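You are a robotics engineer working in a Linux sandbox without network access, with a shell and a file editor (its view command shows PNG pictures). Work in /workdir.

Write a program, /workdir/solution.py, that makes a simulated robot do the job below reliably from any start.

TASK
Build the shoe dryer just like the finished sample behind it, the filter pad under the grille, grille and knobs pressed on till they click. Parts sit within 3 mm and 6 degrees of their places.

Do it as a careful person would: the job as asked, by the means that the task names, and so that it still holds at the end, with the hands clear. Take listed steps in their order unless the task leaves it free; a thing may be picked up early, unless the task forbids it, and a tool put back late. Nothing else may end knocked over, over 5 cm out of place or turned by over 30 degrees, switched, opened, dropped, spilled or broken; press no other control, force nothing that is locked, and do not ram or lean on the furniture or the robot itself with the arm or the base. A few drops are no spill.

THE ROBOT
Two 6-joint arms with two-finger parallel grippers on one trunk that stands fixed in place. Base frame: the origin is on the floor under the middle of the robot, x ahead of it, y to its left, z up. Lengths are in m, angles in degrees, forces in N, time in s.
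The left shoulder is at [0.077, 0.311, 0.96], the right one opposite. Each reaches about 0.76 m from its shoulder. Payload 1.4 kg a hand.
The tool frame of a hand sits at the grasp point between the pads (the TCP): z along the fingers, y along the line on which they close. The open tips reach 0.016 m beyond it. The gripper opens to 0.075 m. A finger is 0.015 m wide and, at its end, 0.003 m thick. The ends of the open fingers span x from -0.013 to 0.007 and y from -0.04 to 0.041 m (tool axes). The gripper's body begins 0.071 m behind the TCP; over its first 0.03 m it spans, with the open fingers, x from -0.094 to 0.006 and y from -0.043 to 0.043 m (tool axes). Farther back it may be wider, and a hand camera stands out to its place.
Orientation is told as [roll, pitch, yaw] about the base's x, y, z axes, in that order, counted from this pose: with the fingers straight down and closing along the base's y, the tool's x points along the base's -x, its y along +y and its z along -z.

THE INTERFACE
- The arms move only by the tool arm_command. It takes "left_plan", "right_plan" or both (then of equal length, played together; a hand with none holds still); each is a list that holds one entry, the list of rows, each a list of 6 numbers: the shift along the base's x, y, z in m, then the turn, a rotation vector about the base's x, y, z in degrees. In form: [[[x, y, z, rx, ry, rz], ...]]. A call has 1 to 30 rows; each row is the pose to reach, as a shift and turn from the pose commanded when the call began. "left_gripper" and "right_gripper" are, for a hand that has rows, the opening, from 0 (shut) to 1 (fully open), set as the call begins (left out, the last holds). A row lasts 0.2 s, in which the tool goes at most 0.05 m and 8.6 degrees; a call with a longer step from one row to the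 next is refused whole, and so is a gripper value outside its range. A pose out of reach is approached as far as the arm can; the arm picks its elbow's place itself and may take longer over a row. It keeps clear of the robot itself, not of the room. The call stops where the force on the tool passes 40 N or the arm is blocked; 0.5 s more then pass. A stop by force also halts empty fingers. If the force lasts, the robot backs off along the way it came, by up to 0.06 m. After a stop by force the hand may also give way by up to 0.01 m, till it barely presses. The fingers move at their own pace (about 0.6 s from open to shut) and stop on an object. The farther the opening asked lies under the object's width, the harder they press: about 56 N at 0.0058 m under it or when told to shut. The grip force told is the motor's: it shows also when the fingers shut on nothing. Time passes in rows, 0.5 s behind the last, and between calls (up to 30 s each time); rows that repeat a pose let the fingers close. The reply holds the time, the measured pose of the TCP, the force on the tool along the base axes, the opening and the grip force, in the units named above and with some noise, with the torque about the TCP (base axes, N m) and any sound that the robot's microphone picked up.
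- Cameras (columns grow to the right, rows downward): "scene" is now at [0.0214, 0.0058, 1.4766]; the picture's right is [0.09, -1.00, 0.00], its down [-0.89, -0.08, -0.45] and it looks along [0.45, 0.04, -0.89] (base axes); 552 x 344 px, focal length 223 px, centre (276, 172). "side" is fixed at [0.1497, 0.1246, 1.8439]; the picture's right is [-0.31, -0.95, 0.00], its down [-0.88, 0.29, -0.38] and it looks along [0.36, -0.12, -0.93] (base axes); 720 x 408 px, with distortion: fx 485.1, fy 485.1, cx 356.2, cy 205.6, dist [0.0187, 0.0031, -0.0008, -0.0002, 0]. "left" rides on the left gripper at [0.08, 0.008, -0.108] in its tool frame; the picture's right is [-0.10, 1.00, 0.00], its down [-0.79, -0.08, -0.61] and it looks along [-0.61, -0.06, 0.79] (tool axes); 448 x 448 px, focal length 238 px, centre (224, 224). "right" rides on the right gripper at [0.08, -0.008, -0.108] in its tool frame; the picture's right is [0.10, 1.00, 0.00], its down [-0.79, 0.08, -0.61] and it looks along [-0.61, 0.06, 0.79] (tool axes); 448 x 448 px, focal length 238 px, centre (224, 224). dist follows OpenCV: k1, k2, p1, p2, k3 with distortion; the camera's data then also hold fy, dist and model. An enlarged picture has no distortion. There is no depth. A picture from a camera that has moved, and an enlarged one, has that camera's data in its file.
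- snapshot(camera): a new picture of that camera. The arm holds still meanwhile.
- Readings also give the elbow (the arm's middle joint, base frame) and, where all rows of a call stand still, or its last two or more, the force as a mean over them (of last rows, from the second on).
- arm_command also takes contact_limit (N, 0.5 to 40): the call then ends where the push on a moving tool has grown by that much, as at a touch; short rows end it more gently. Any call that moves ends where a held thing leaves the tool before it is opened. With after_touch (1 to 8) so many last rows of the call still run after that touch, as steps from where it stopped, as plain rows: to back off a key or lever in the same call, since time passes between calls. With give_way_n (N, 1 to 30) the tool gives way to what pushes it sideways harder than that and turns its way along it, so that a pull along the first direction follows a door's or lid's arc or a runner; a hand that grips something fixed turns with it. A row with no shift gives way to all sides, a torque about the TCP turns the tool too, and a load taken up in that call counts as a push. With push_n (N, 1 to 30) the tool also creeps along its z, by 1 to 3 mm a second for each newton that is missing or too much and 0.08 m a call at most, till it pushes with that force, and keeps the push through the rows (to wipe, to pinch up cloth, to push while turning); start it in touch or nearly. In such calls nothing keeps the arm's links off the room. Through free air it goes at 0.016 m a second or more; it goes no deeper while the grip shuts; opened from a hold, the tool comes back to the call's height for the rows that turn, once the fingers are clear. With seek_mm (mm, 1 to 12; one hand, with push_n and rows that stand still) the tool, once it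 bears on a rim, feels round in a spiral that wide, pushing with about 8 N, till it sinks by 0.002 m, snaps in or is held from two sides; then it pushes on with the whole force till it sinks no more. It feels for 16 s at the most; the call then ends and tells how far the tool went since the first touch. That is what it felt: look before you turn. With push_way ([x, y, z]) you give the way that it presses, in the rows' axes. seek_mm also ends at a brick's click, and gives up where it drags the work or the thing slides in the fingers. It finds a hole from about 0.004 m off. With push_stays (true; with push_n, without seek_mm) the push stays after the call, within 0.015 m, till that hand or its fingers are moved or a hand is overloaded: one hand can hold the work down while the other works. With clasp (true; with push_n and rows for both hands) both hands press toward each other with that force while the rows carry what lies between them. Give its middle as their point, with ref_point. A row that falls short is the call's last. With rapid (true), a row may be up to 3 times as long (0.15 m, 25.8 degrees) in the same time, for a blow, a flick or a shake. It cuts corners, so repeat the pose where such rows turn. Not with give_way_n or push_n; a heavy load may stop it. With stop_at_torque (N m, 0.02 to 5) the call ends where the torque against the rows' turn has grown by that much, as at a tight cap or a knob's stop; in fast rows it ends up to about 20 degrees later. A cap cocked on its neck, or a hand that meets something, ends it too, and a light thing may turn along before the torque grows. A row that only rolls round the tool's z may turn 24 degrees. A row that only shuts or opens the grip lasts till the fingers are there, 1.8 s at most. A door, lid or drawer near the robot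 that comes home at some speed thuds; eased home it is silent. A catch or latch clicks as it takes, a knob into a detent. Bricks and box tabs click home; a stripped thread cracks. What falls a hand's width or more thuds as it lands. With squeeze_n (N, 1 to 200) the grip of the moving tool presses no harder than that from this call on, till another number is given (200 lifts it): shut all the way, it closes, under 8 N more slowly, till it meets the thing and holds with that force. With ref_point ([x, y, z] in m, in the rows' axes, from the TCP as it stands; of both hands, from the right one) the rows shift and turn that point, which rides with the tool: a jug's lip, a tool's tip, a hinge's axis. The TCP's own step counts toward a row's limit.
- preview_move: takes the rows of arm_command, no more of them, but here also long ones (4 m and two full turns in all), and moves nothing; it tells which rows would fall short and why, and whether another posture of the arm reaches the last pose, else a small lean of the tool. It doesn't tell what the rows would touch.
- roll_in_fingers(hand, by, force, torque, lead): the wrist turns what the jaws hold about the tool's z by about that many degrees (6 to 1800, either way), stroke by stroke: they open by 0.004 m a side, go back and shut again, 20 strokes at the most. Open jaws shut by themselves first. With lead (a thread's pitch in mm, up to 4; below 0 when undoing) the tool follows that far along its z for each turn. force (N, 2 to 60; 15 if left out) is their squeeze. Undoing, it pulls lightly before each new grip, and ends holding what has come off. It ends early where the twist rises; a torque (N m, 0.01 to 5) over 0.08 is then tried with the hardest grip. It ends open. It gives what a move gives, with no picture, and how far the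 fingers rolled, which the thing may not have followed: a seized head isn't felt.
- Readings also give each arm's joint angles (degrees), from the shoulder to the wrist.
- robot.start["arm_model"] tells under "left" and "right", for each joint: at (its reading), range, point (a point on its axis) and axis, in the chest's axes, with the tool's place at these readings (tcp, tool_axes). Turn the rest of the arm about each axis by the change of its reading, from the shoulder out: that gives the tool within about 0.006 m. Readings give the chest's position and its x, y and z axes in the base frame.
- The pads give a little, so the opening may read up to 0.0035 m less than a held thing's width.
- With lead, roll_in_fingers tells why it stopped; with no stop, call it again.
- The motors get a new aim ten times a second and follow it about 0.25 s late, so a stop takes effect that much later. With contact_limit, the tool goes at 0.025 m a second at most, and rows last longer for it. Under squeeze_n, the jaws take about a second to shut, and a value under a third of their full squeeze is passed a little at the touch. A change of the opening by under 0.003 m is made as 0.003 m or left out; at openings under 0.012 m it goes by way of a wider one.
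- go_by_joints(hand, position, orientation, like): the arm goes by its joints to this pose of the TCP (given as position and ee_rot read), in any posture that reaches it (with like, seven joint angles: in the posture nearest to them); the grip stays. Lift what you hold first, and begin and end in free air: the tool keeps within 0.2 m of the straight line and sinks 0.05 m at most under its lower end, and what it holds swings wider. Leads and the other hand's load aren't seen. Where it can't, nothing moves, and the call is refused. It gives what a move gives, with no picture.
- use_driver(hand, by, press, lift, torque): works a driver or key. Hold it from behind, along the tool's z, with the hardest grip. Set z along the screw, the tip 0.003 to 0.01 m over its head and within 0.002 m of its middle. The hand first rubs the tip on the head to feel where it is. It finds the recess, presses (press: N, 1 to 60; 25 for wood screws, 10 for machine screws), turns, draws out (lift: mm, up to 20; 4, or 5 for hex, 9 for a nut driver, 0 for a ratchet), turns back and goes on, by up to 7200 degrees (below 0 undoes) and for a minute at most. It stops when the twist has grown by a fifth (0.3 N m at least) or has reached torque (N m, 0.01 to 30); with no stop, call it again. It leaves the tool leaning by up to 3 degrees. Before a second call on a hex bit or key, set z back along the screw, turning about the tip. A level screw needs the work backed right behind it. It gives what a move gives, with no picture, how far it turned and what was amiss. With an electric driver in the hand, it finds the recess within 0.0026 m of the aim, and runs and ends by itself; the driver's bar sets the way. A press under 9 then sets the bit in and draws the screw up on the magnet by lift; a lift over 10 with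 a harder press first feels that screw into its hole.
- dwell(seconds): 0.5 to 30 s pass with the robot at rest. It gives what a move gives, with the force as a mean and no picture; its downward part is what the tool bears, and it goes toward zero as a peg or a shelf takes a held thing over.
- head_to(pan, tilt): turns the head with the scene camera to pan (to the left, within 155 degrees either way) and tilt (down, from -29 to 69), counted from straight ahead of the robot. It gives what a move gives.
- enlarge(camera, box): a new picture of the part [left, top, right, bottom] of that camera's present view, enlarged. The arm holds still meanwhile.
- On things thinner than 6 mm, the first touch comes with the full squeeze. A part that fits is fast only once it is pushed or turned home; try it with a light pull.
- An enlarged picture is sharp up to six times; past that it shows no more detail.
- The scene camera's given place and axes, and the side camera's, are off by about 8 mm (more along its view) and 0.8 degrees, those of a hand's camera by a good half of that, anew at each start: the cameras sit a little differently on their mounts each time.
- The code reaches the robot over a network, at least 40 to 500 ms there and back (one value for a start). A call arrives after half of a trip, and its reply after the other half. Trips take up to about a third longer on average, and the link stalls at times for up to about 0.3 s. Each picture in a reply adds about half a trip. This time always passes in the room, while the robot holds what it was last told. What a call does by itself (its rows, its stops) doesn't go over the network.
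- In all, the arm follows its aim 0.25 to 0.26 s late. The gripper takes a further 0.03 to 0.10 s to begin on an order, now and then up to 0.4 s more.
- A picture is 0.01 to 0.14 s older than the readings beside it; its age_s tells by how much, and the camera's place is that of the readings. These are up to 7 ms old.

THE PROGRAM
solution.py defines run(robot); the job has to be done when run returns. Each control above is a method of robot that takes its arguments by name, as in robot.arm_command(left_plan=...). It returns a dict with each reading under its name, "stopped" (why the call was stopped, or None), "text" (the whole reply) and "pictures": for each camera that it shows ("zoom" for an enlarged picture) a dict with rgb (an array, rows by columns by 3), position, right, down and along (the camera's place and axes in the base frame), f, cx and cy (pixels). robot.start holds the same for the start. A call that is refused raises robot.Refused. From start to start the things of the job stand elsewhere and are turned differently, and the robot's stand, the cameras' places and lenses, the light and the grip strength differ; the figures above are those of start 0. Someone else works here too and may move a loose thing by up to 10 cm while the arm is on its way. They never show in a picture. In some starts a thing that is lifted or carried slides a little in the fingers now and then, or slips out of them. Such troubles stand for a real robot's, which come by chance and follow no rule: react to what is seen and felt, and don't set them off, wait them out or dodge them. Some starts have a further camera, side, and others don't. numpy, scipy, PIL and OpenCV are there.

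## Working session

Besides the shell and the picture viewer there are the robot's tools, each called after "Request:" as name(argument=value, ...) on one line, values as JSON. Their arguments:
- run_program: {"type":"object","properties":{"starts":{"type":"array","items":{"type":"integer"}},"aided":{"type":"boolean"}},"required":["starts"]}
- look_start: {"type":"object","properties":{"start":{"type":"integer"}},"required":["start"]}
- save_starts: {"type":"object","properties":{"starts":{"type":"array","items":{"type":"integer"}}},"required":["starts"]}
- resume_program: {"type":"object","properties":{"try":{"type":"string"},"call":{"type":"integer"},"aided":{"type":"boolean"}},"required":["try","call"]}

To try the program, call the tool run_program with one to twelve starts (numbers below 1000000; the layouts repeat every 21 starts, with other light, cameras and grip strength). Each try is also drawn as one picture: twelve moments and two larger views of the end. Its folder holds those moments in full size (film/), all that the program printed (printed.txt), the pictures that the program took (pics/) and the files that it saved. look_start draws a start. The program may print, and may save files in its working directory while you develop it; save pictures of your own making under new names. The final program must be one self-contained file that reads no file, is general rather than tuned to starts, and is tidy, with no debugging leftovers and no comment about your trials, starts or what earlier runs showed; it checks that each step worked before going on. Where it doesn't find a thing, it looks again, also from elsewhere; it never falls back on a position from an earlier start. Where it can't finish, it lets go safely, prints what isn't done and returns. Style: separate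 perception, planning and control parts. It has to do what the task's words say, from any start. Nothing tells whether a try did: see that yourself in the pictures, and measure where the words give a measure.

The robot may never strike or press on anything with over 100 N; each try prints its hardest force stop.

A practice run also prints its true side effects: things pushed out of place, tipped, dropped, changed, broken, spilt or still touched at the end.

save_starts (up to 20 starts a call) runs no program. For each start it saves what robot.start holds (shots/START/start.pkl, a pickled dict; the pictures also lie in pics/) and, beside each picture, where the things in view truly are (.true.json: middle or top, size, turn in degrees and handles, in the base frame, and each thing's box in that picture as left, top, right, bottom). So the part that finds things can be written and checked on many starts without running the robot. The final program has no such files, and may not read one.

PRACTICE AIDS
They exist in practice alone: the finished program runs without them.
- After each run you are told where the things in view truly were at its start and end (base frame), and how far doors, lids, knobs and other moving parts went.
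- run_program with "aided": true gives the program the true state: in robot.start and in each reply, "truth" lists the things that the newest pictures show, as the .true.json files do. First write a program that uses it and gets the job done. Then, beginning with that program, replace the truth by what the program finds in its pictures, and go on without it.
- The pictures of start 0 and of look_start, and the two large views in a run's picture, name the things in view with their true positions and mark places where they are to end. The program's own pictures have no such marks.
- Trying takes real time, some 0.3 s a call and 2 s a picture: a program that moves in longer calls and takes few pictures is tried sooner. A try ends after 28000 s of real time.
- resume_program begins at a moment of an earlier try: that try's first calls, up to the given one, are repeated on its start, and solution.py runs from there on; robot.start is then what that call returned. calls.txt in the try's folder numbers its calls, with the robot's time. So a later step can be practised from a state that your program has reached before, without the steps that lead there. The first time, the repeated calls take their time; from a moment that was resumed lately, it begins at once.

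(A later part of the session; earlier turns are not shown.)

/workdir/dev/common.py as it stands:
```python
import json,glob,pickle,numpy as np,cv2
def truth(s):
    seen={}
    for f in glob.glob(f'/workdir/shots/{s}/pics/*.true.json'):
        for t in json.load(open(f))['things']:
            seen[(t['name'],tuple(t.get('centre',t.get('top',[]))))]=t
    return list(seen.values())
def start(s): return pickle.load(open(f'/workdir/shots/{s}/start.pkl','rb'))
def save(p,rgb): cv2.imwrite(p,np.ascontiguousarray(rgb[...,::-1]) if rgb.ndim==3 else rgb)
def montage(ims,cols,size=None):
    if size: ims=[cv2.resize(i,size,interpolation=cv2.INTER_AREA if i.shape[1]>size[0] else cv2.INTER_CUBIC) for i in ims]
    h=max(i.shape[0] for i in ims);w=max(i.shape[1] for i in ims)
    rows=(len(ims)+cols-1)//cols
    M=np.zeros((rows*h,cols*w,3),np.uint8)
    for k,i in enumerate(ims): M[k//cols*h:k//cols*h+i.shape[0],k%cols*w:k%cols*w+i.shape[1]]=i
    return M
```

View /workdir/v/a.png

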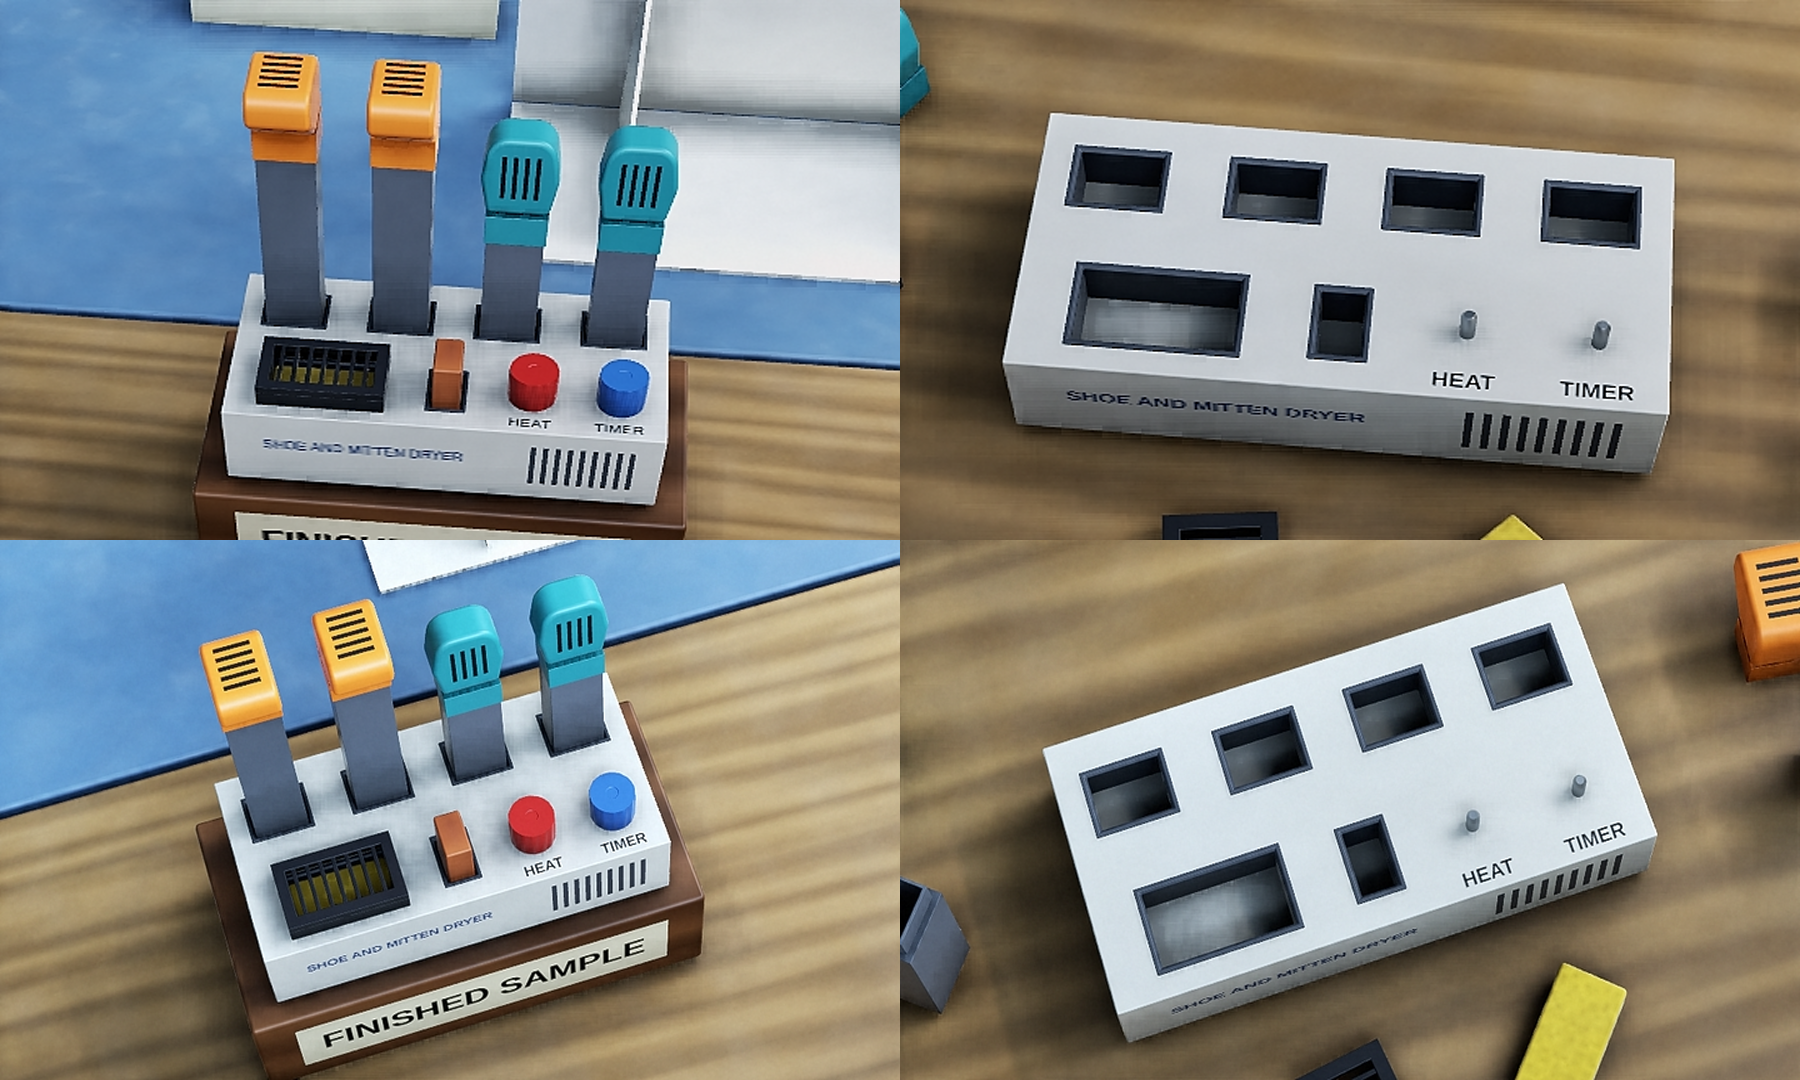

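View /workdir/v/b.png

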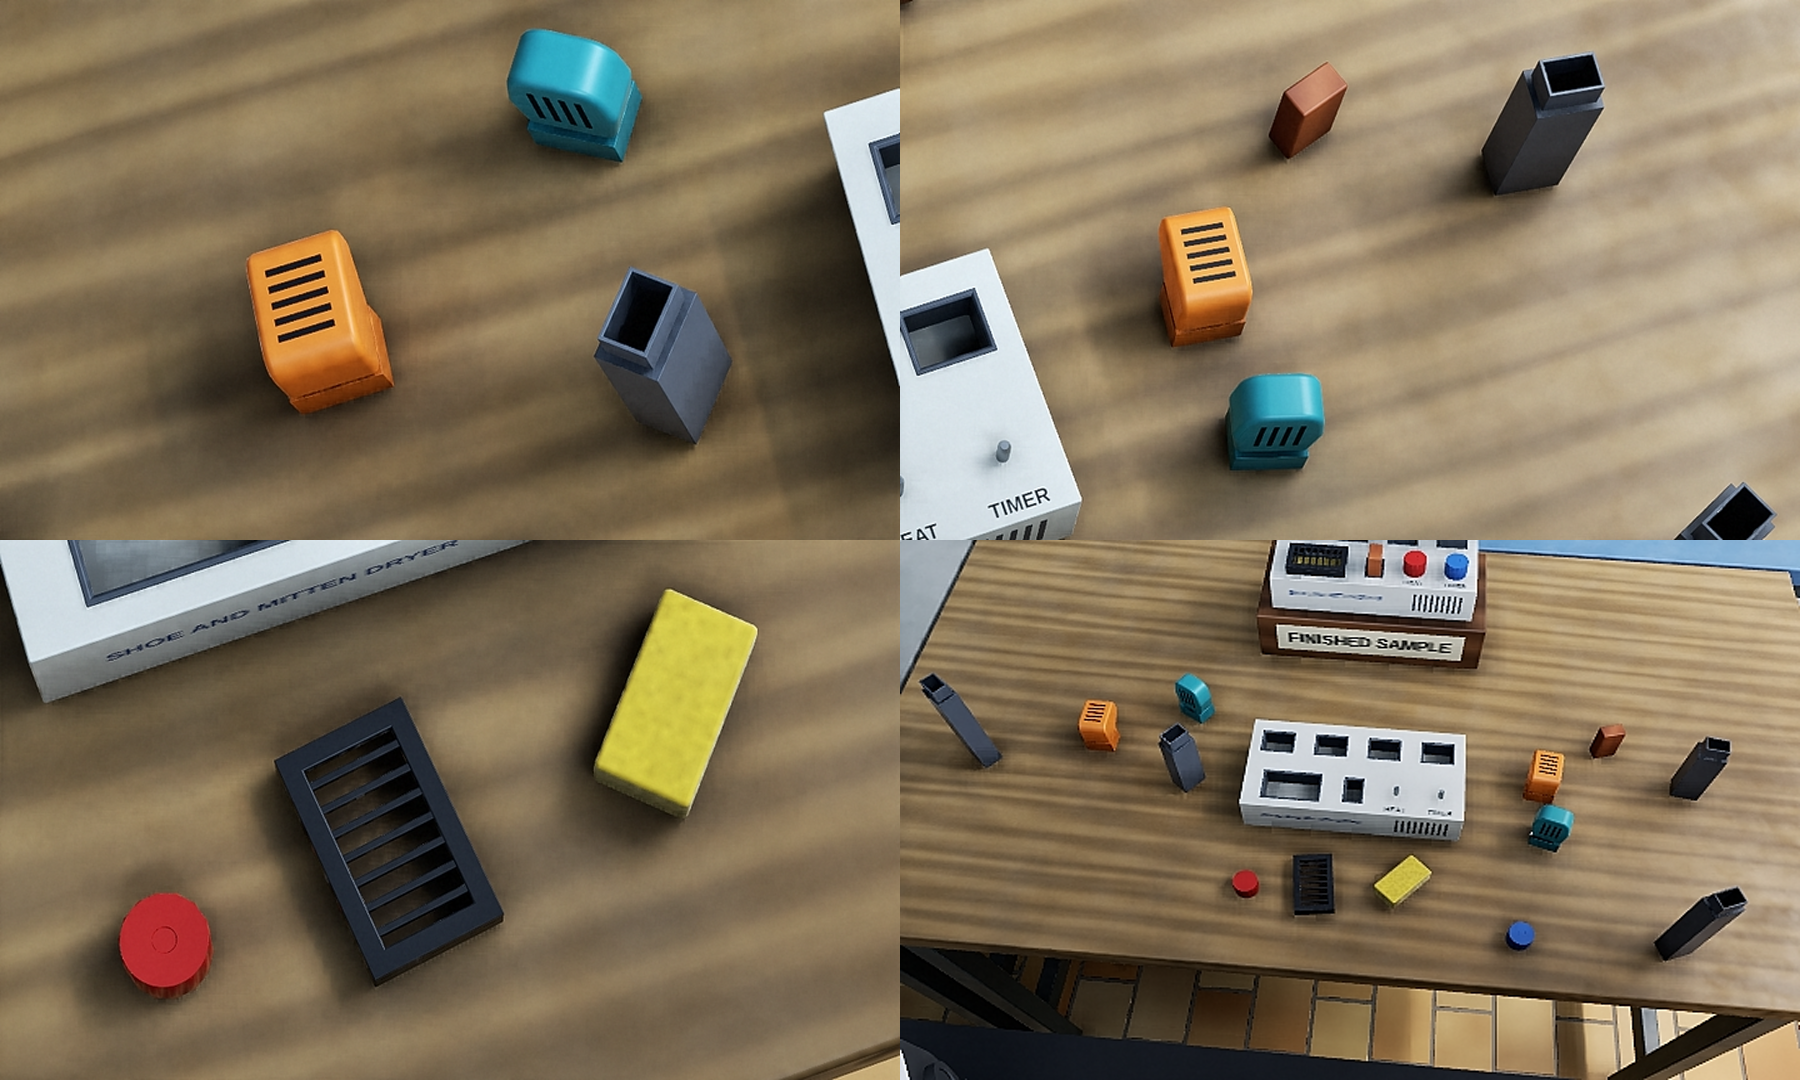

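View /workdir/runs/003_start0/film.png

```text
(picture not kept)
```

```bash
cd /workdir/dev; cat > k0.py <<'EOF'
from common import *
from scipy.spatial.transform import Rotation as Rot
np.set_printoptions(precision=4,suppress=True,linewidth=150)
def zero(m,q0):
    P=np.array(m['point']);A=np.array(m['axis']);at=np.array(m['at'])
    R=np.eye(3);t=np.zeros(3);Ps=[];As=[]
    for i in range(7):
        p=R@P[i]+t;a=R@A[i];Ps.append(p);As.append(a)
        if np.linalg.norm(a)<.5: continue
        r=Rot.from_rotvec(a/np.linalg.norm(a)*np.radians(q0[i]-at[i])).as_matrix()
        R=r@R;t=r@(t-p)+p
    return np.array(Ps),np.array(As),R@np.array(m['tcp'])+t,R@np.array(m['tool_axes']).T
for s in (0,1,3,9):
    st=start(s)
    for h in('left','right'):
        P,A,t,R=zero(st['arm_model'][h],[0,0,0,90,0,90,0])
        print(s,h);print(np.hstack([P,A])) if s in(0,3) else None;print(t,R.ravel())
EOF
python3 k0.py
```

```text
0 left
[[ 0.06    0.3    -0.0409  0.      0.     -1.    ]
 [ 0.0801  0.3     0.     -0.      1.      0.    ]
 [ 0.0801  0.3     0.      0.      0.      0.    ]
 [ 0.08    0.3     0.264  -0.      1.     -0.    ]
 [ 0.325   0.3     0.324  -0.      1.      0.    ]
 [ 0.399   0.3     0.3635  0.0002 -0.      1.    ]
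 [ 0.4343  0.3     0.3239 -1.     -0.0001  0.0001]]
[0.5653 0.3    0.28  ] [-0.0002 -0.0001  1.      0.0001  1.      0.0001 -1.      0.0001 -0.0001]
0 right
[[ 0.06   -0.3    -0.0409  0.      0.      1.    ]
 [ 0.08   -0.3    -0.      0.0001  1.      0.    ]
 [ 0.08   -0.3    -0.      0.      0.      0.    ]
 [ 0.0799 -0.3     0.264   0.0001  1.     -0.    ]
 [ 0.3249 -0.3     0.324   0.0001  1.      0.    ]
 [ 0.3989 -0.3     0.3636  0.0002 -0.     -1.0001]
 [ 0.4342 -0.3     0.3241  1.      0.      0.0001]]
[ 0.5652 -0.3     0.28  ] [ 0.0002 -0.      1.      0.      1.      0.     -1.     -0.      0.0001]
1 left
[0.5654 0.3    0.2799] [-0.0001 -0.      1.      0.      1.      0.     -1.      0.     -0.0001]
1 right
[ 0.5653 -0.3     0.28  ] [-0.0001 -0.      1.     -0.0002  1.      0.     -1.     -0.0001 -0.    ]
3 left
[[ 0.06    0.3    -0.0409  0.      0.     -1.    ]
 [ 0.08    0.3    -0.     -0.      1.      0.    ]
 [ 0.08    0.3    -0.      0.      0.      0.    ]
 [ 0.08    0.3     0.264  -0.      1.      0.    ]
 [ 0.3251  0.3     0.324  -0.      1.     -0.    ]
 [ 0.3991  0.3     0.3634  0.0001  0.      1.    ]
 [ 0.4344  0.3     0.3239 -1.      0.      0.0001]]
[0.5653 0.3001 0.2799] [-0.0001  0.      1.      0.      1.     -0.     -1.      0.     -0.0001]
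3 right
[[ 0.06   -0.3    -0.0409  0.      0.      1.    ]
 [ 0.08   -0.2999 -0.      0.0001  1.      0.    ]
 [ 0.08   -0.2999  0.      0.      0.      0.    ]
 [ 0.08   -0.3     0.264   0.0001  1.     -0.    ]
 [ 0.3249 -0.3     0.324   0.0001  1.     -0.    ]
 [ 0.399  -0.3     0.3635 -0.0001  0.     -1.    ]
 [ 0.4342 -0.3     0.324   1.     -0.0001 -0.0001]]
[ 0.5652 -0.3     0.28  ] [-0.0001  0.0001  1.     -0.      1.     -0.0001 -1.     -0.     -0.0001]
9 left
[0.5652 0.3    0.28  ] [ 0.      0.0001  1.      0.      1.     -0.0001 -1.      0.      0.    ]
9 right
[ 0.5653 -0.3     0.28  ] [-0.0001  0.      1.      0.      1.      0.     -1.      0.0001 -0.0001]
```

```bash
cd /workdir; cat > solution.py <<'EOF'
import numpy as np, time
from scipy.spatial.transform import Rotation as Rot
np.set_printoptions(precision=2,suppress=True,linewidth=160)
def run(robot):
    st=robot.start
    p0=np.array(st['right_position'])
    cum=np.zeros(3)
    def go(d,rv=(0,0,0),n=1,hold=0,tag='',rows=None,**k):
        nonlocal cum
        if rows is None:
            rows=[list(np.r_[d,rv]*(i+1)/n) for i in range(n)]+[list(np.r_[d,rv])]*hold
        t=time.time()
        r=robot.arm_command(right_plan=[[list(map(float,x)) for x in rows]],**k)
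        cum=cum+np.array(rows[-1][:3])
        print(tag,'cmd',cum*1000,'err',(np.array(r['right_position'])-p0-cum)*1000,r['right_ee_rot'],r['right_ft_force'],r['right_joint angles'],r['t'],list(r.get('pictures',{})),round(time.time()-t,2))
        return r
    r=go([0.2,0.2,-0.02],[0,-25,0],n=10)
    print(r['text'])
    r=robot.dwell(seconds=1); print(r['text'])
    for ax in range(3):
        for sg in (1,-1):
            for i in range(5):
                d=np.zeros(3);d[ax]=sg*0.002
                go(d,tag=f'{ax}{sg}')
    print(robot.preview_move(right_plan=[[[0.4,0,0,0,0,0]]]))
EOF
```

```text
(no output)
```

Request:
run_program(starts=[0])

```text
start 0: the program ran to its end; ended at 35 s after 33 calls; force stops 0; side effects: none; picture: runs/004_start0/film.png
truly, at the start (base frame, m): long duct middle [0.531, 0.485, 0.807], turned 52.0 degrees; long duct middle [0.343, -0.328, 0.807], turned -67.0 degrees; short duct middle [0.517, 0.231, 0.787], turned -39.0 degrees; short duct middle [0.558, -0.366, 0.787], turned 82.0 degrees; shoe nozzle middle [0.549, -0.191, 0.763], turned 82.0 degrees; shoe nozzle middle [0.576, 0.348, 0.763], turned 89.0 degrees; mitten nozzle middle [0.627, 0.24, 0.769], turned 59.0 degrees; mitten nozzle middle [0.472, -0.196, 0.769], turned 73.0 degrees; filter pad middle [0.395, -0.033, 0.749], turned -42.0 degrees; cedar block middle [0.61, -0.271, 0.762], turned 17.0 degrees; filter grille middle [0.384, 0.065, 0.746], turned -172.0 degrees; heat knob middle [0.375, 0.139, 0.749], turned -58.0 degrees; timer knob middle [0.339, -0.163, 0.749], turned -98.0 degrees
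truly, at the end (base frame, m): long duct middle [0.531, 0.485, 0.807], turned 52.0 degrees; long duct middle [0.343, -0.328, 0.807], turned -67.0 degrees; short duct middle [0.517, 0.231, 0.787], turned -39.0 degrees; short duct middle [0.558, -0.366, 0.787], turned 82.0 degrees; shoe nozzle middle [0.549, -0.191, 0.763], turned 82.0 degrees; shoe nozzle middle [0.576, 0.348, 0.763], turned 89.0 degrees; mitten nozzle middle [0.627, 0.24, 0.769], turned 59.0 degrees; mitten nozzle middle [0.472, -0.196, 0.769], turned 73.0 degrees; filter pad middle [0.395, -0.033, 0.749], turned -42.0 degrees; cedar block middle [0.61, -0.271, 0.762], turned 17.0 degrees; filter grille middle [0.384, 0.065, 0.746], turned -172.0 degrees; heat knob middle [0.375, 0.139, 0.749], turned -58.0 degrees; timer knob middle [0.339, -0.163, 0.749], turned -98.0 degrees; dryer base middle [0.52, 0.03, 0.771], turned -90.0 degrees
0.1, -0.3, 0.1] [6.8, 15.7, 0.0, 93.8, 46.2, 93.5, 6.4] 19.4 [] 0.37
1-1 cmd [200. 208. -20.] err [-0.6  0.3 -1.3] [-0.6, -24.6, -0.3] [0.8, -0.3, -0.5] [6.7, 15.7, 0.0, 93.8, 46.2, 93.5, 6.4] 20.4 [] 0.4
1-1 cmd [200. 206. -20.] err [-0.5  1.6 -1.4] [-0.6, -24.6, -0.4] [0.3, 0.8, 0.4] [6.6, 15.7, 0.0, 93.8, 46.2, 93.5, 6.3] 21.4 [] 0.37
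1-1 cmd [200. 204. -20.] err [-0.1  1.5 -1.2] [-0.7, -24.5, -0.4] [0.6, -0.4, 0.4] [6.3, 15.7, 0.0, 93.8, 46.2, 93.5, 6.2] 22.4 [] 0.39
1-1 cmd [200. 202. -20.] err [-0.1  1.3 -1.2] [-0.8, -24.5, -0.4] [0.5, -0.3, -0.2] [6.0, 15.7, 0.0, 93.8, 46.2, 93.5, 5.9] 23.4 [] 0.51
1-1 cmd [200. 200. -20.] err [ 0.3  0.9 -1.4] [-0.9, -24.6, -0.4] [0.4, -0.2, 0.4] [5.7, 15.7, 0.0, 93.8, 46.1, 93.4, 5.6] 24.4 [] 0.41
21 cmd [200. 200. -18.] err [ 0.   0.4 -3.3] [-0.9, -24.5, -0.4] [0.1, 0.3, -0.5] [5.6, 15.7, 0.0, 93.8, 46.2, 93.4, 5.5] 25.4 [] 0.41
21 cmd [200. 200. -16.] err [-0.6  0.4 -4.6] [-1.0, -24.4, -0.4] [-0.5, -0.2, -0.2] [5.7, 15.6, 0.0, 93.6, 46.5, 93.4, 5.5] 26.4 [] 0.39
21 cmd [200. 200. -14.] err [-0.5 -0.3 -3.2] [-1.0, -24.4, -0.4] [2.1, 0.1, 0.3] [5.6, 15.6, 0.0, 93.0, 47.2, 93.4, 5.4] 27.4 [] 0.39
21 cmd [200. 200. -12.] err [-0.5  1.  -3.4] [-1.0, -24.4, -0.2] [2.0, 0.1, 0.8] [5.8, 15.5, 0.0, 92.7, 47.6, 93.5, 5.5] 28.4 [] 0.4
21 cmd [200. 200. -10.] err [-0.7  0.3 -3.8] [-1.0, -24.4, -0.3] [-0.6, -0.8, -0.4] [5.6, 15.5, 0.0, 92.3, 48.0, 93.4, 5.4] 29.4 [] 0.52
2-1 cmd [200. 200. -12.] err [-0.4  0.3 -1.8] [-1.0, -24.5, -0.3] [0.3, 0.8, 0.3] [5.6, 15.5, 0.0, 92.3, 47.9, 93.4, 5.4] 30.4 [] 0.41
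2-1 cmd [200. 200. -14.] err [-0.2  0.2 -0.8] [-1.0, -24.5, -0.3] [1.4, -0.2, 0.5] [5.6, 15.5, 0.0, 92.6, 47.6, 93.4, 5.4] 31.3 [] 0.4
2-1 cmd [200. 200. -16.] err [-0.5  0.1 -1. ] [-1.0, -24.4, -0.3] [1.8, -0.1, 0.4] [5.6, 15.5, 0.0, 93.0, 47.2, 93.4, 5.4] 32.3 [] 0.4
2-1 cmd [200. 200. -18.] err [-1.   0.  -1.3] [-1.0, -24.4, -0.3] [1.7, 0.7, 0.7] [5.6, 15.5, 0.0, 93.6, 46.8, 93.4, 5.4] 33.3 [] 0.4
2-1 cmd [200. 200. -20.] err [-0.5  0.2  0.3] [-0.9, -24.6, -0.3] [0.5, -1.0, 0.9] [5.6, 15.5, 0.0, 93.7, 46.5, 93.4, 5.4] 34.3 [] 0.39
{'stopped': None, 'text': "right hand would fall short: row 1 (row 1: the arm can't take that pose from this posture; short by 0.257 m and 0.0 degrees; no clear posture reaches the last pose from here)", 'right hand would fall short': "row 1 (row 1: the arm can't take that pose from this posture; short by 0.257 m and 0.0 degrees; no clear posture reaches the last pose from here)", 'pictures': {}}
```

```bash
cd /workdir; cat runs/004_start0/printed.txt; ls runs/004_start0/pics | wc -l
```

```text
 cmd [200. 200. -20.] err [-3.8 -0.7 -0.3] [-0.6, -24.4, -0.1] [-1.8, 0.4, 0.1] [5.4, 14.8, 0.0, 94.7, 46.2, 92.9, 5.1] 2.7 [] 1.14
t: 2.7
left_position: [0.2659, 0.4619, 0.9745]
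left_ee_rot: [0.9, -0.1, 0.2]
left_ft_force: [-0.8, 0.2, -0.1]
left_ft_torque: [0.03, 0.02, -0.01]
left_grip_width: 0.0751
left_grip_force: 0.2
left_joint angles: [-32.6, 5.1, 0.0, 100.6, 73.8, 90.7, -32.4]
left_elbow: [0.097, 0.3229, 1.2229]
right_position: [0.456, -0.2673, 0.953]
right_ee_rot: [-0.6, -24.4, -0.1]
right_ft_force: [-1.8, 0.4, 0.1]
right_ft_torque: [-0.01, 0.03, 0.02]
right_grip_width: 0.0751
right_grip_force: 0.2
right_joint angles: [5.4, 14.8, 0.0, 94.7, 46.2, 92.9, 5.1]
right_elbow: [0.1468, -0.2919, 1.215]
right joints allow a turn about the tool's z of: [110.0, -130.0]
chest position: [-0.0001, 0.0, 0.96]
chest axes: [[1.0, 0.0, 0.0], [0.0, 1.0, 0.0], [0.0, 0.0, 1.0]]
head pan, tilt: [4.9, 63.2]
t: 4.5
left_position: [0.2659, 0.4619, 0.9745]
left_ee_rot: [0.9, -0.1, 0.2]
left_ft_force: [-0.6, -0.5, -1.0]
left_mean force: [0.06, -0.22, 0.09]
left_ft_torque: [0.01, -0.01, 0.01]
left_grip_width: 0.0751
left_grip_force: 0.1
left_joint angles: [-32.6, 5.1, 0.0, 100.6, 73.8, 90.6, -32.4]
left_elbow: [0.097, 0.3229, 1.2229]
right_position: [0.456, -0.2672, 0.9531]
right_ee_rot: [-0.7, -24.5, -0.1]
right_ft_force: [-2.0, -0.5, -0.4]
right_mean force: [-1.33, -0.34, -0.29]
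right_ft_torque: [0.01, 0.02, 0.02]
right_grip_width: 0.0751
right_grip_force: 0.1
right_joint angles: [5.4, 14.8, 0.0, 94.7, 46.2, 93.0, 5.0]
right_elbow: [0.1468, -0.2919, 1.215]
chest position: [-0.0001, 0.0, 0.96]
chest axes: [[1.0, 0.0, 0.0], [0.0, 1.0, 0.0], [0.0, 0.0, 1.0]]
head pan, tilt: [4.9, 63.2]
01 cmd [202. 200. -20.] err [-2.4 -0.1 -0.1] [-0.7, -24.6, -0.1] [-0.6, -0.4, -0.1] [5.4, 15.4, 0.0, 93.9, 46.3, 93.0, 5.0] 5.5 [] 0.41
01 cmd [204. 200. -20.] err [-1.8 -0.1 -0.3] [-0.6, -24.7, -0.1] [-1.8, -0.3, -0.2] [5.4, 15.9, 0.0, 93.3, 46.3, 93.0, 5.0] 6.5 [] 0.55
01 cmd [206. 200. -20.] err [-1.7  0.4 -0.3] [-0.6, -24.7, -0.1] [-1.7, -0.7, -0.1] [5.4, 16.4, 0.0, 92.8, 46.3, 93.0, 5.0] 7.4 [] 0.41
01 cmd [208. 200. -20.] err [-1.7  0.3  0.1] [-0.6, -24.9, -0.1] [-0.9, -0.2, -0.1] [5.4, 16.7, 0.0, 92.3, 46.3, 93.0, 5.0] 8.4 [] 0.43
01 cmd [210. 200. -20.] err [-0.7  0.6  0.6] [-0.6, -25.0, -0.2] [-1.0, -0.5, -1.4] [5.4, 17.2, 0.0, 91.5, 46.4, 93.0, 5.1] 9.4 [] 0.38
0-1 cmd [208. 200. -20.] err [1.2 0.6 0.7] [-0.6, -25.0, -0.2] [-0.7, -0.2, 0.4] [5.4, 17.2, 0.0, 91.6, 46.4, 93.0, 5.1] 10.4 [] 0.38
0-1 cmd [206. 200. -20.] err [ 1.5  0.2 -1.3] [-0.6, -24.6, -0.2] [0.8, 0.2, 0.3] [5.4, 17.1, 0.0, 92.0, 46.4, 93.0, 5.1] 11.4 [] 0.37
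0-1 cmd [204. 200. -20.] err [ 1.8  0.2 -0.4] [-0.6, -24.7, -0.2] [0.7, 0.7, 0.8] [5.4, 16.7, 0.0, 92.4, 46.4, 93.0, 5.1] 12.4 [] 0.49
0-1 cmd [202. 200. -20.] err [ 0.3  0.2 -2. ] [-0.7, -24.5, -0.1] [1.7, 0.3, 0.7] [5.4, 16.2, 0.0, 93.3, 46.2, 93.0, 5.1] 13.4 [] 0.39
0-1 cmd [200. 200. -20.] err [ 0.7 -0.2 -1.1] [-0.7, -24.5, -0.1] [0.9, -0.2, 0.0] [5.4, 15.8, 0.0, 93.7, 46.2, 93.0, 5.1] 14.4 [] 0.37
11 cmd [200. 202. -20.] err [ 0.1 -0.5 -1.4] [-0.7, -24.5, -0.2] [1.0, 0.6, 0.4] [5.7, 15.7, 0.0, 93.8, 46.2, 93.1, 5.3] 15.3 [] 0.39
11 cmd [200. 204. -20.] err [-0.1 -0.4 -1.4] [-0.6, -24.5, -0.2] [1.1, 0.2, 0.1] [6.0, 15.7, 0.0, 93.8, 46.2, 93.2, 5.6] 16.3 [] 0.42
11 cmd [200. 206. -20.] err [-0.2 -0.9 -1.4] [-0.6, -24.5, -0.2] [1.1, -0.3, 0.9] [6.3, 15.7, 0.0, 93.8, 46.2, 93.3, 5.9] 17.4 [] 0.39
11 cmd [200. 208. -20.] err [-0.4 -0.6 -1.4] [-0.6, -24.6, -0.2] [2.9, -0.8, 0.7] [6.6, 15.7, 0.0, 93.8, 46.1, 93.4, 6.2] 18.4 [] 0.54
11 cmd [200. 210. -20.] err [-0.5 -1.1 -1.3] [-0.6, -24.5, -0.2] [0.1, -0.3, 0.1] [6.8, 15.7, 0.0, 93.8, 46.2, 93.5, 6.4] 19.4 [] 0.37
1-1 cmd [200. 208. -20.] err [-0.6  0.3 -1.3] [-0.6, -24.6, -0.3] [0.8, -0.3, -0.5] [6.7, 15.7, 0.0, 93.8, 46.2, 93.5, 6.4] 20.4 [] 0.4
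1-1 cmd [200. 206. -20.] err [-0.5  1.6 -1.4] [-0.6, -24.6, -0.4] [0.3, 0.8, 0.4] [6.6, 15.7, 0.0, 93.8, 46.2, 93.5, 6.3] 21.4 [] 0.37
1-1 cmd [200. 204. -20.] err [-0.1  1.5 -1.2] [-0.7, -24.5, -0.4] [0.6, -0.4, 0.4] [6.3, 15.7, 0.0, 93.8, 46.2, 93.5, 6.2] 22.4 [] 0.39
1-1 cmd [200. 202. -20.] err [-0.1  1.3 -1.2] [-0.8, -24.5, -0.4] [0.5, -0.3, -0.2] [6.0, 15.7, 0.0, 93.8, 46.2, 93.5, 5.9] 23.4 [] 0.51
1-1 cmd [200. 200. -20.] err [ 0.3  0.9 -1.4] [-0.9, -24.6, -0.4] [0.4, -0.2, 0.4] [5.7, 15.7, 0.0, 93.8, 46.1, 93.4, 5.6] 24.4 [] 0.41
21 cmd [200. 200. -18.] err [ 0.   0.4 -3.3] [-0.9, -24.5, -0.4] [0.1, 0.3, -0.5] [5.6, 15.7, 0.0, 93.8, 46.2, 93.4, 5.5] 25.4 [] 0.41
21 cmd [200. 200. -16.] err [-0.6  0.4 -4.6] [-1.0, -24.4, -0.4] [-0.5, -0.2, -0.2] [5.7, 15.6, 0.0, 93.6, 46.5, 93.4, 5.5] 26.4 [] 0.39
21 cmd [200. 200. -14.] err [-0.5 -0.3 -3.2] [-1.0, -24.4, -0.4] [2.1, 0.1, 0.3] [5.6, 15.6, 0.0, 93.0, 47.2, 93.4, 5.4] 27.4 [] 0.39
21 cmd [200. 200. -12.] err [-0.5  1.  -3.4] [-1.0, -24.4, -0.2] [2.0, 0.1, 0.8] [5.8, 15.5, 0.0, 92.7, 47.6, 93.5, 5.5] 28.4 [] 0.4
21 cmd [200. 200. -10.] err [-0.7  0.3 -3.8] [-1.0, -24.4, -0.3] [-0.6, -0.8, -0.4] [5.6, 15.5, 0.0, 92.3, 48.0, 93.4, 5.4] 29.4 [] 0.52
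2-1 cmd [200. 200. -12.] err [-0.4  0.3 -1.8] [-1.0, -24.5, -0.3] [0.3, 0.8, 0.3] [5.6, 15.5, 0.0, 92.3, 47.9, 93.4, 5.4] 30.4 [] 0.41
2-1 cmd [200. 200. -14.] err [-0.2  0.2 -0.8] [-1.0, -24.5, -0.3] [1.4, -0.2, 0.5] [5.6, 15.5, 0.0, 92.6, 47.6, 93.4, 5.4] 31.3 [] 0.4
2-1 cmd [200. 200. -16.] err [-0.5  0.1 -1. ] [-1.0, -24.4, -0.3] [1.8, -0.1, 0.4] [5.6, 15.5, 0.0, 93.0, 47.2, 93.4, 5.4] 32.3 [] 0.4
2-1 cmd [200. 200. -18.] err [-1.   0.  -1.3] [-1.0, -24.4, -0.3] [1.7, 0.7, 0.7] [5.6, 15.5, 0.0, 93.6, 46.8, 93.4, 5.4] 33.3 [] 0.4
2-1 cmd [200. 200. -20.] err [-0.5  0.2  0.3] [-0.9, -24.6, -0.3] [0.5, -1.0, 0.9] [5.6, 15.5, 0.0, 93.7, 46.5, 93.4, 5.4] 34.3 [] 0.39
{'stopped': None, 'text': "right hand would fall short: row 1 (row 1: the arm can't take that pose from this posture; short by 0.257 m and 0.0 degrees; no clear posture reaches the last pose from here)", 'right hand would fall short': "row 1 (row 1: the arm can't take that pose from this posture; short by 0.257 m and 0.0 degrees; no clear posture reaches the last pose from here)", 'pictures': {}}
8
```

```bash
cd /workdir/dev; cat > lib0.py <<'EOF'
import numpy as np, time, pickle, cv2
from scipy.spatial.transform import Rotation as Rot
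np.set_printoptions(precision=4,suppress=True,linewidth=160)
def rx(a): c,s=np.cos(a),np.sin(a); return np.array([[1,0,0],[0,c,-s],[0,s,c]])
def ry(a): c,s=np.cos(a),np.sin(a); return np.array([[c,0,s],[0,1,0],[-s,0,c]])
def rz(a): c,s=np.cos(a),np.sin(a); return np.array([[c,-s,0],[s,c,0],[0,0,1]])
def pose(R=np.eye(3),p=(0,0,0)):
    T=np.eye(4);T[:3,:3]=R;T[:3,3]=p;return T
def inv(T): return pose(T[:3,:3].T,-T[:3,:3].T@T[:3,3])
D=np.radians
R0=np.diag([-1.,1,-1]);RT0=np.array([[0,0,1],[0,1,0],[-1.,0,0]])
SIDE={'left':1,'right':-1}
def fk(h,q):
    a,s,e,w,l,r=q
    A=rz(a);p=np.array([.06,.3*SIDE[h],.96])+A@[.02,0,0]
    p=p+A@ry(s)@[0,0,.264];p=p+A@ry(s+e)@[.245,0,.06]
    B=A@ry(s+e+w);p=p+B@[.074,0,0];R=B@rz(l)@rx(r)@RT0
    return pose(R,p+R@[.044,0,.1663])
def qread(h,j):
    j=D(j);k=SIDE[h];return np.array([-k*j[0],j[1],j[3]-np.pi/2,j[4],k*(j[5]-np.pi/2),-k*j[6]])
def ik(h,T):
    R=T[:3,:3];W=T[:3,3]-R@[.044,0,.1663]-[.06,.3*SIDE[h],.96]
    a=np.arctan2(W[1],W[0]);M=rz(a).T@R@RT0.T
    l=np.arcsin(np.clip(M[1,0],-1,1));p=np.arctan2(-M[2,0],M[0,0]);r=np.arctan2(-M[1,2],M[1,1])
    if p<-np.pi/2:p+=2*np.pi
    u=np.hypot(W[0],W[1])-.02-.074*np.cos(p);v=W[2]+.074*np.sin(p)
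    L1,L2=.264,np.hypot(.245,.06);d=np.hypot(u,v)
    c=(d*d-L1*L1-L2*L2)/(2*L1*L2)
    b=np.arccos(np.clip(c,-1,1));s=np.arctan2(u,v)-np.arctan2(L2*np.sin(b),L1+L2*np.cos(b))
    e=b-np.arctan2(.245,.06)
    return np.array([a,s,e,p-s-e,l,r]),L1+L2-d
def tool(p,heading=0,tilt=0,roll=0):
    return pose(rz(D(heading))@ry(-D(tilt))@R0@rz(D(roll)),p)
CAM={h:pose(np.array([[-.0985*k,.9951,0],[-.786,-.0778*k,-.613],[-.610,-.0604*k,.790]]).T,[.08,.008*k,-.108]) for h,k in SIDE.items()}
def campose(p): return pose(np.array([p['right'],p['down'],p['along']]).T,p['position'])
class Dev:
    def __init__(s,robot):
        s.r=robot;s.last=robot.start;s.cmd={h:s.T(h) for h in SIDE};s.n=0;s.pics={};s.log=[]
        s.pics.update(robot.start.get('pictures',{}))
    def T(s,h): return pose(Rot.from_euler('xyz',s.last[h+'_ee_rot'],degrees=True).as_matrix()@R0,s.last[h+'_position'])
    def q(s,h): return qread(h,s.last[h+'_joint angles'])
    def rows(s,h,Ts,grip=None,**k):
        for i in range(0,len(Ts),30):
            C=s.cmd[h];rows=[[*map(float,T[:3,3]-C[:3,3]),*map(float,Rot.from_matrix(T[:3,:3]@C[:3,:3].T).as_rotvec(degrees=True))] for T in Ts[i:i+30]]
            a={h+'_plan':[rows]}
            if grip is not None:a[h+'_gripper']=grip
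            s.last=s.r.arm_command(**a,**k);s.cmd[h]=Ts[i:i+30][-1]
            if s.last['stopped']: print('STOP',s.last['stopped']);s.cmd[h]=s.T(h);break
        return s.last
    def line(s,h,T,step=.03,ang=6,hold=0,**k):
        C=s.cmd[h];rv=Rot.from_matrix(T[:3,:3]@C[:3,:3].T).as_rotvec()
        n=int(max(1,np.ceil(np.linalg.norm(T[:3,3]-C[:3,3])/step),np.ceil(np.linalg.norm(rv)/D(ang))))
        return s.rows(h,[pose(Rot.from_rotvec(rv*i/n).as_matrix()@C[:3,:3],C[:3,3]+(T[:3,3]-C[:3,3])*i/n) for i in range(1,n+1)]+[T]*hold,**k)
    def jmove(s,h,T,**k):
        q0=ik(h,s.cmd[h])[0];q1,m=ik(h,T)
        if m<0 or abs(q1[3])>D(88) or abs(q1[5])>D(118): print('unreachable',m,np.degrees(q1))
        for n in range(1,200):
            Ts=[fk(h,q0+(q1-q0)*i/n) for i in range(n+1)]
            if all(np.linalg.norm(a[:3,3]-b[:3,3])<.04 and Rot.from_matrix(a[:3,:3]@b[:3,:3].T).magnitude()<D(7.5) for a,b in zip(Ts,Ts[1:])):break
        return s.rows(h,Ts[1:]+Ts[-1:],**k)
    def keep(s,tag,p,r):
        s.log.append(dict(tag=tag,pic={k:p[k] for k in p},read={k:v for k,v in s.last.items() if k not in('pictures','text','truth')},cmd=dict(s.cmd),truth=r.get('truth')))
    def snap(s,cam,tag=''):
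        r=s.r.snapshot(camera=cam);p=r['pictures'][cam];s.pics[cam]=p;s.keep(tag+':'+cam,p,r);return p
    def zoom(s,cam,P,k,tag=''):
        p=s.pics[cam];T=s.T(cam)@CAM[cam] if cam in SIDE else campose(p)
        c=inv(T)@np.r_[P,1];u=p['f']*c[0]/c[2]+p['cx'];v=p['f']*c[1]/c[2]+p['cy']
        H,W=p['rgb'].shape[:2];w,h=W/k/2,H/k/2
        u=np.clip(u,w,W-w);v=np.clip(v,h,H-h)
        r=s.r.enlarge(camera=cam,box=[float(u-w),float(v-h),float(u+w),float(v+h)]);z=r['pictures']['zoom'];s.keep(tag+':'+cam+':z',z,r);return z
    def dump(s): pickle.dump(s.log,open('log.pkl','wb'))
EOF
cat > e1.py <<'EOF'
def run(robot):
    d=Dev(robot)
    for h in SIDE:
        print(inv(d.T(h))@campose(d.pics[h])); print(d.T(h)-fk(h,d.q(h)), np.degrees(ik(h,d.T(h))[0]-d.q(h)))
    # both hands in front, looking at each other
    d.jmove('right',tool([.42,-.12,.98],heading=0,tilt=15))
    d.jmove('left',tool([.40,.20,1.02],heading=-80,tilt=25))
    d.snap('left','side view');d.zoom('left',d.T('right')[:3,3]+[0,0,.08],2,'side view')
    d.snap('scene');d.zoom('scene',d.T('right')[:3,3]+[0,0,.08],2.5);d.zoom('side',d.T('right')[:3,3]+[0,0,.08],3)
    d.jmove('right',tool([.42,-.12,.98],heading=-75,tilt=0))
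    d.snap('left','back view');d.zoom('left',d.T('right')[:3,3]+[0,0,.08],2,'back view')
    d.jmove('right',tool([.42,-.12,.98],heading=100,tilt=0))
    d.snap('left','front view');d.zoom('left',d.T('right')[:3,3]+[0,0,.08],2,'front view')
    d.jmove('right',tool([.42,-.12,.98],heading=0,tilt=15))
    for g in (1,.5,0):
        d.line('right',d.cmd['right'],hold=4,grip=g)
        d.snap('right',f'grip{g}');d.zoom('right',d.T('right')[:3,3],2.2,f'grip{g}')
    d.dump()
EOF
cat lib0.py e1.py > ../solution.py
```

```text
(no output)
```

Request:
run_program(starts=[0])

```text
start 0: the program ran to its end; ended at 32 s after 23 calls; force stops 0; side effects: none; picture: runs/005_start0/film.png
truly, at the start (base frame, m): long duct middle [0.531, 0.485, 0.807], turned 52.0 degrees; long duct middle [0.343, -0.328, 0.807], turned -67.0 degrees; short duct middle [0.517, 0.231, 0.787], turned -39.0 degrees; short duct middle [0.558, -0.366, 0.787], turned 82.0 degrees; shoe nozzle middle [0.549, -0.191, 0.763], turned 82.0 degrees; shoe nozzle middle [0.576, 0.348, 0.763], turned 89.0 degrees; mitten nozzle middle [0.627, 0.24, 0.769], turned 59.0 degrees; mitten nozzle middle [0.472, -0.196, 0.769], turned 73.0 degrees; filter pad middle [0.395, -0.033, 0.749], turned -42.0 degrees; cedar block middle [0.61, -0.271, 0.762], turned 17.0 degrees; filter grille middle [0.384, 0.065, 0.746], turned -172.0 degrees; heat knob middle [0.375, 0.139, 0.749], turned -58.0 degrees; timer knob middle [0.339, -0.163, 0.749], turned -98.0 degrees
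truly, at the end (base frame, m): long duct middle [0.531, 0.485, 0.807], turned 52.0 degrees; long duct middle [0.343, -0.328, 0.807], turned -67.0 degrees; short duct middle [0.517, 0.231, 0.787], turned -39.0 degrees; short duct middle [0.558, -0.366, 0.787], turned 82.0 degrees; shoe nozzle middle [0.549, -0.191, 0.763], turned 82.0 degrees; shoe nozzle middle [0.576, 0.348, 0.763], turned 89.0 degrees; mitten nozzle middle [0.627, 0.24, 0.769], turned 59.0 degrees; mitten nozzle middle [0.472, -0.196, 0.769], turned 73.0 degrees; filter pad middle [0.395, -0.033, 0.749], turned -42.0 degrees; cedar block middle [0.61, -0.271, 0.762], turned 17.0 degrees; filter grille middle [0.384, 0.065, 0.746], turned -172.0 degrees; heat knob middle [0.375, 0.139, 0.749], turned -58.0 degrees; timer knob middle [0.339, -0.163, 0.749], turned -98.0 degrees; dryer base middle [0.52, 0.03, 0.771], turned -90.0 degrees
[[-0.0968 -0.7877 -0.6084  0.0794]
 [ 0.9953 -0.0775 -0.0579  0.0065]
 [-0.0014 -0.6111  0.7916 -0.1073]
 [ 0.      0.      0.      1.    ]]
[[ 0.      0.      0.0017  0.0001]
 [ 0.     -0.      0.0005  0.0002]
 [-0.0017  0.0004  0.      0.0004]
 [ 0.      0.      0.      0.    ]] [ 0.0454 -0.054  -0.0576  0.0136 -0.0322  0.0469]
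[[ 0.0974 -0.787  -0.6093  0.0795]
 [ 0.9953  0.0766  0.06   -0.0084]
 [-0.0005 -0.6123  0.7906 -0.1082]
 [ 0.      0.      0.      1.    ]]
[[-0.     -0.0001  0.0002 -0.0001]
 [-0.0001 -0.     -0.0002 -0.0001]
 [-0.0002 -0.0002  0.      0.0002]
 [ 0.      0.      0.      0.    ]] [-0.0186 -0.0155 -0.0385  0.0376 -0.0041 -0.0223]
```

```bash
cd /workdir; ls runs/005_start0 runs/005_start0/*/ | head -70; cd dev; cat >> common.py <<'EOF'
def runlog(n):
    d=glob.glob(f'/workdir/runs/{n:03d}_*')[0]
    return pickle.load(open(glob.glob(d+'/**/log.pkl',recursive=True)[0],'rb'))
EOF
python3 -c "
from common import *
L=runlog(5)
for i,l in enumerate(L): print(i,l['tag'],l['pic']['rgb'].shape,l['pic']['f'])
ims=[l['pic']['rgb'] for l in L]
save('/workdir/v/a.png',montage([ims[i] for i in (0,1,5,6,7,8)],3,(600,600)))
save('/workdir/v/b.png',montage([ims[i] for i in (9,11,13,10,12,14)],3,(560,560)))
save('/workdir/v/c.png',montage([ims[i] for i in (3,4)],2,(800,480)))
"
```

```text
runs/005_start0:
calls.txt
film
film.png
log.pkl
pics
printed.txt
solution.py

runs/005_start0/film/:
00_0s.png
01_7s.png
02_7s.png
03_8s.png
04_8s.png
05_19s.png
06_19s.png
07_25s.png
08_25s.png
09_31s.png
10_31s.png
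11_32s.png

runs/005_start0/pics/:
000_left.json
000_left.png
000_right.json
000_right.png
000_scene.json
000_scene.png
000_side.json
000_side.png
004_left.json
004_left.png
005_zoom.json
005_zoom.png
006_scene.json
006_scene.png
007_zoom.json
007_zoom.png
008_zoom.json
008_zoom.png
010_left.json
010_left.png
011_zoom.json
011_zoom.png
014_left.json
014_left.png
015_zoom.json
015_zoom.png
019_right.json
019_right.png
020_zoom.json
020_zoom.png
022_right.json
022_right.png
023_zoom.json
023_zoom.png
026_right.json
026_right.png
027_zoom.json
027_zoom.png
0 side view:left (448, 448, 3) 238.5
1 side view:left:z (448, 448, 3) 477.1
2 :scene (344, 552, 3) 222.6
3 :scene:z (344, 552, 3) 556.5
4 :side:z (411, 720, 3) 1459.4
5 back view:left (448, 448, 3) 238.5
6 back view:left:z (448, 448, 3) 477.1
7 front view:left (448, 448, 3) 238.5
8 front view:left:z (448, 448, 3) 477.1
9 grip1:right (448, 448, 3) 238.5
10 grip1:right:z (448, 448, 3) 524.6
11 grip0.5:right (448, 448, 3) 238.5
12 grip0.5:right:z (448, 448, 3) 524.6
13 grip0:right (448, 448, 3) 238.5
14 grip0:right:z (448, 448, 3) 524.6
```

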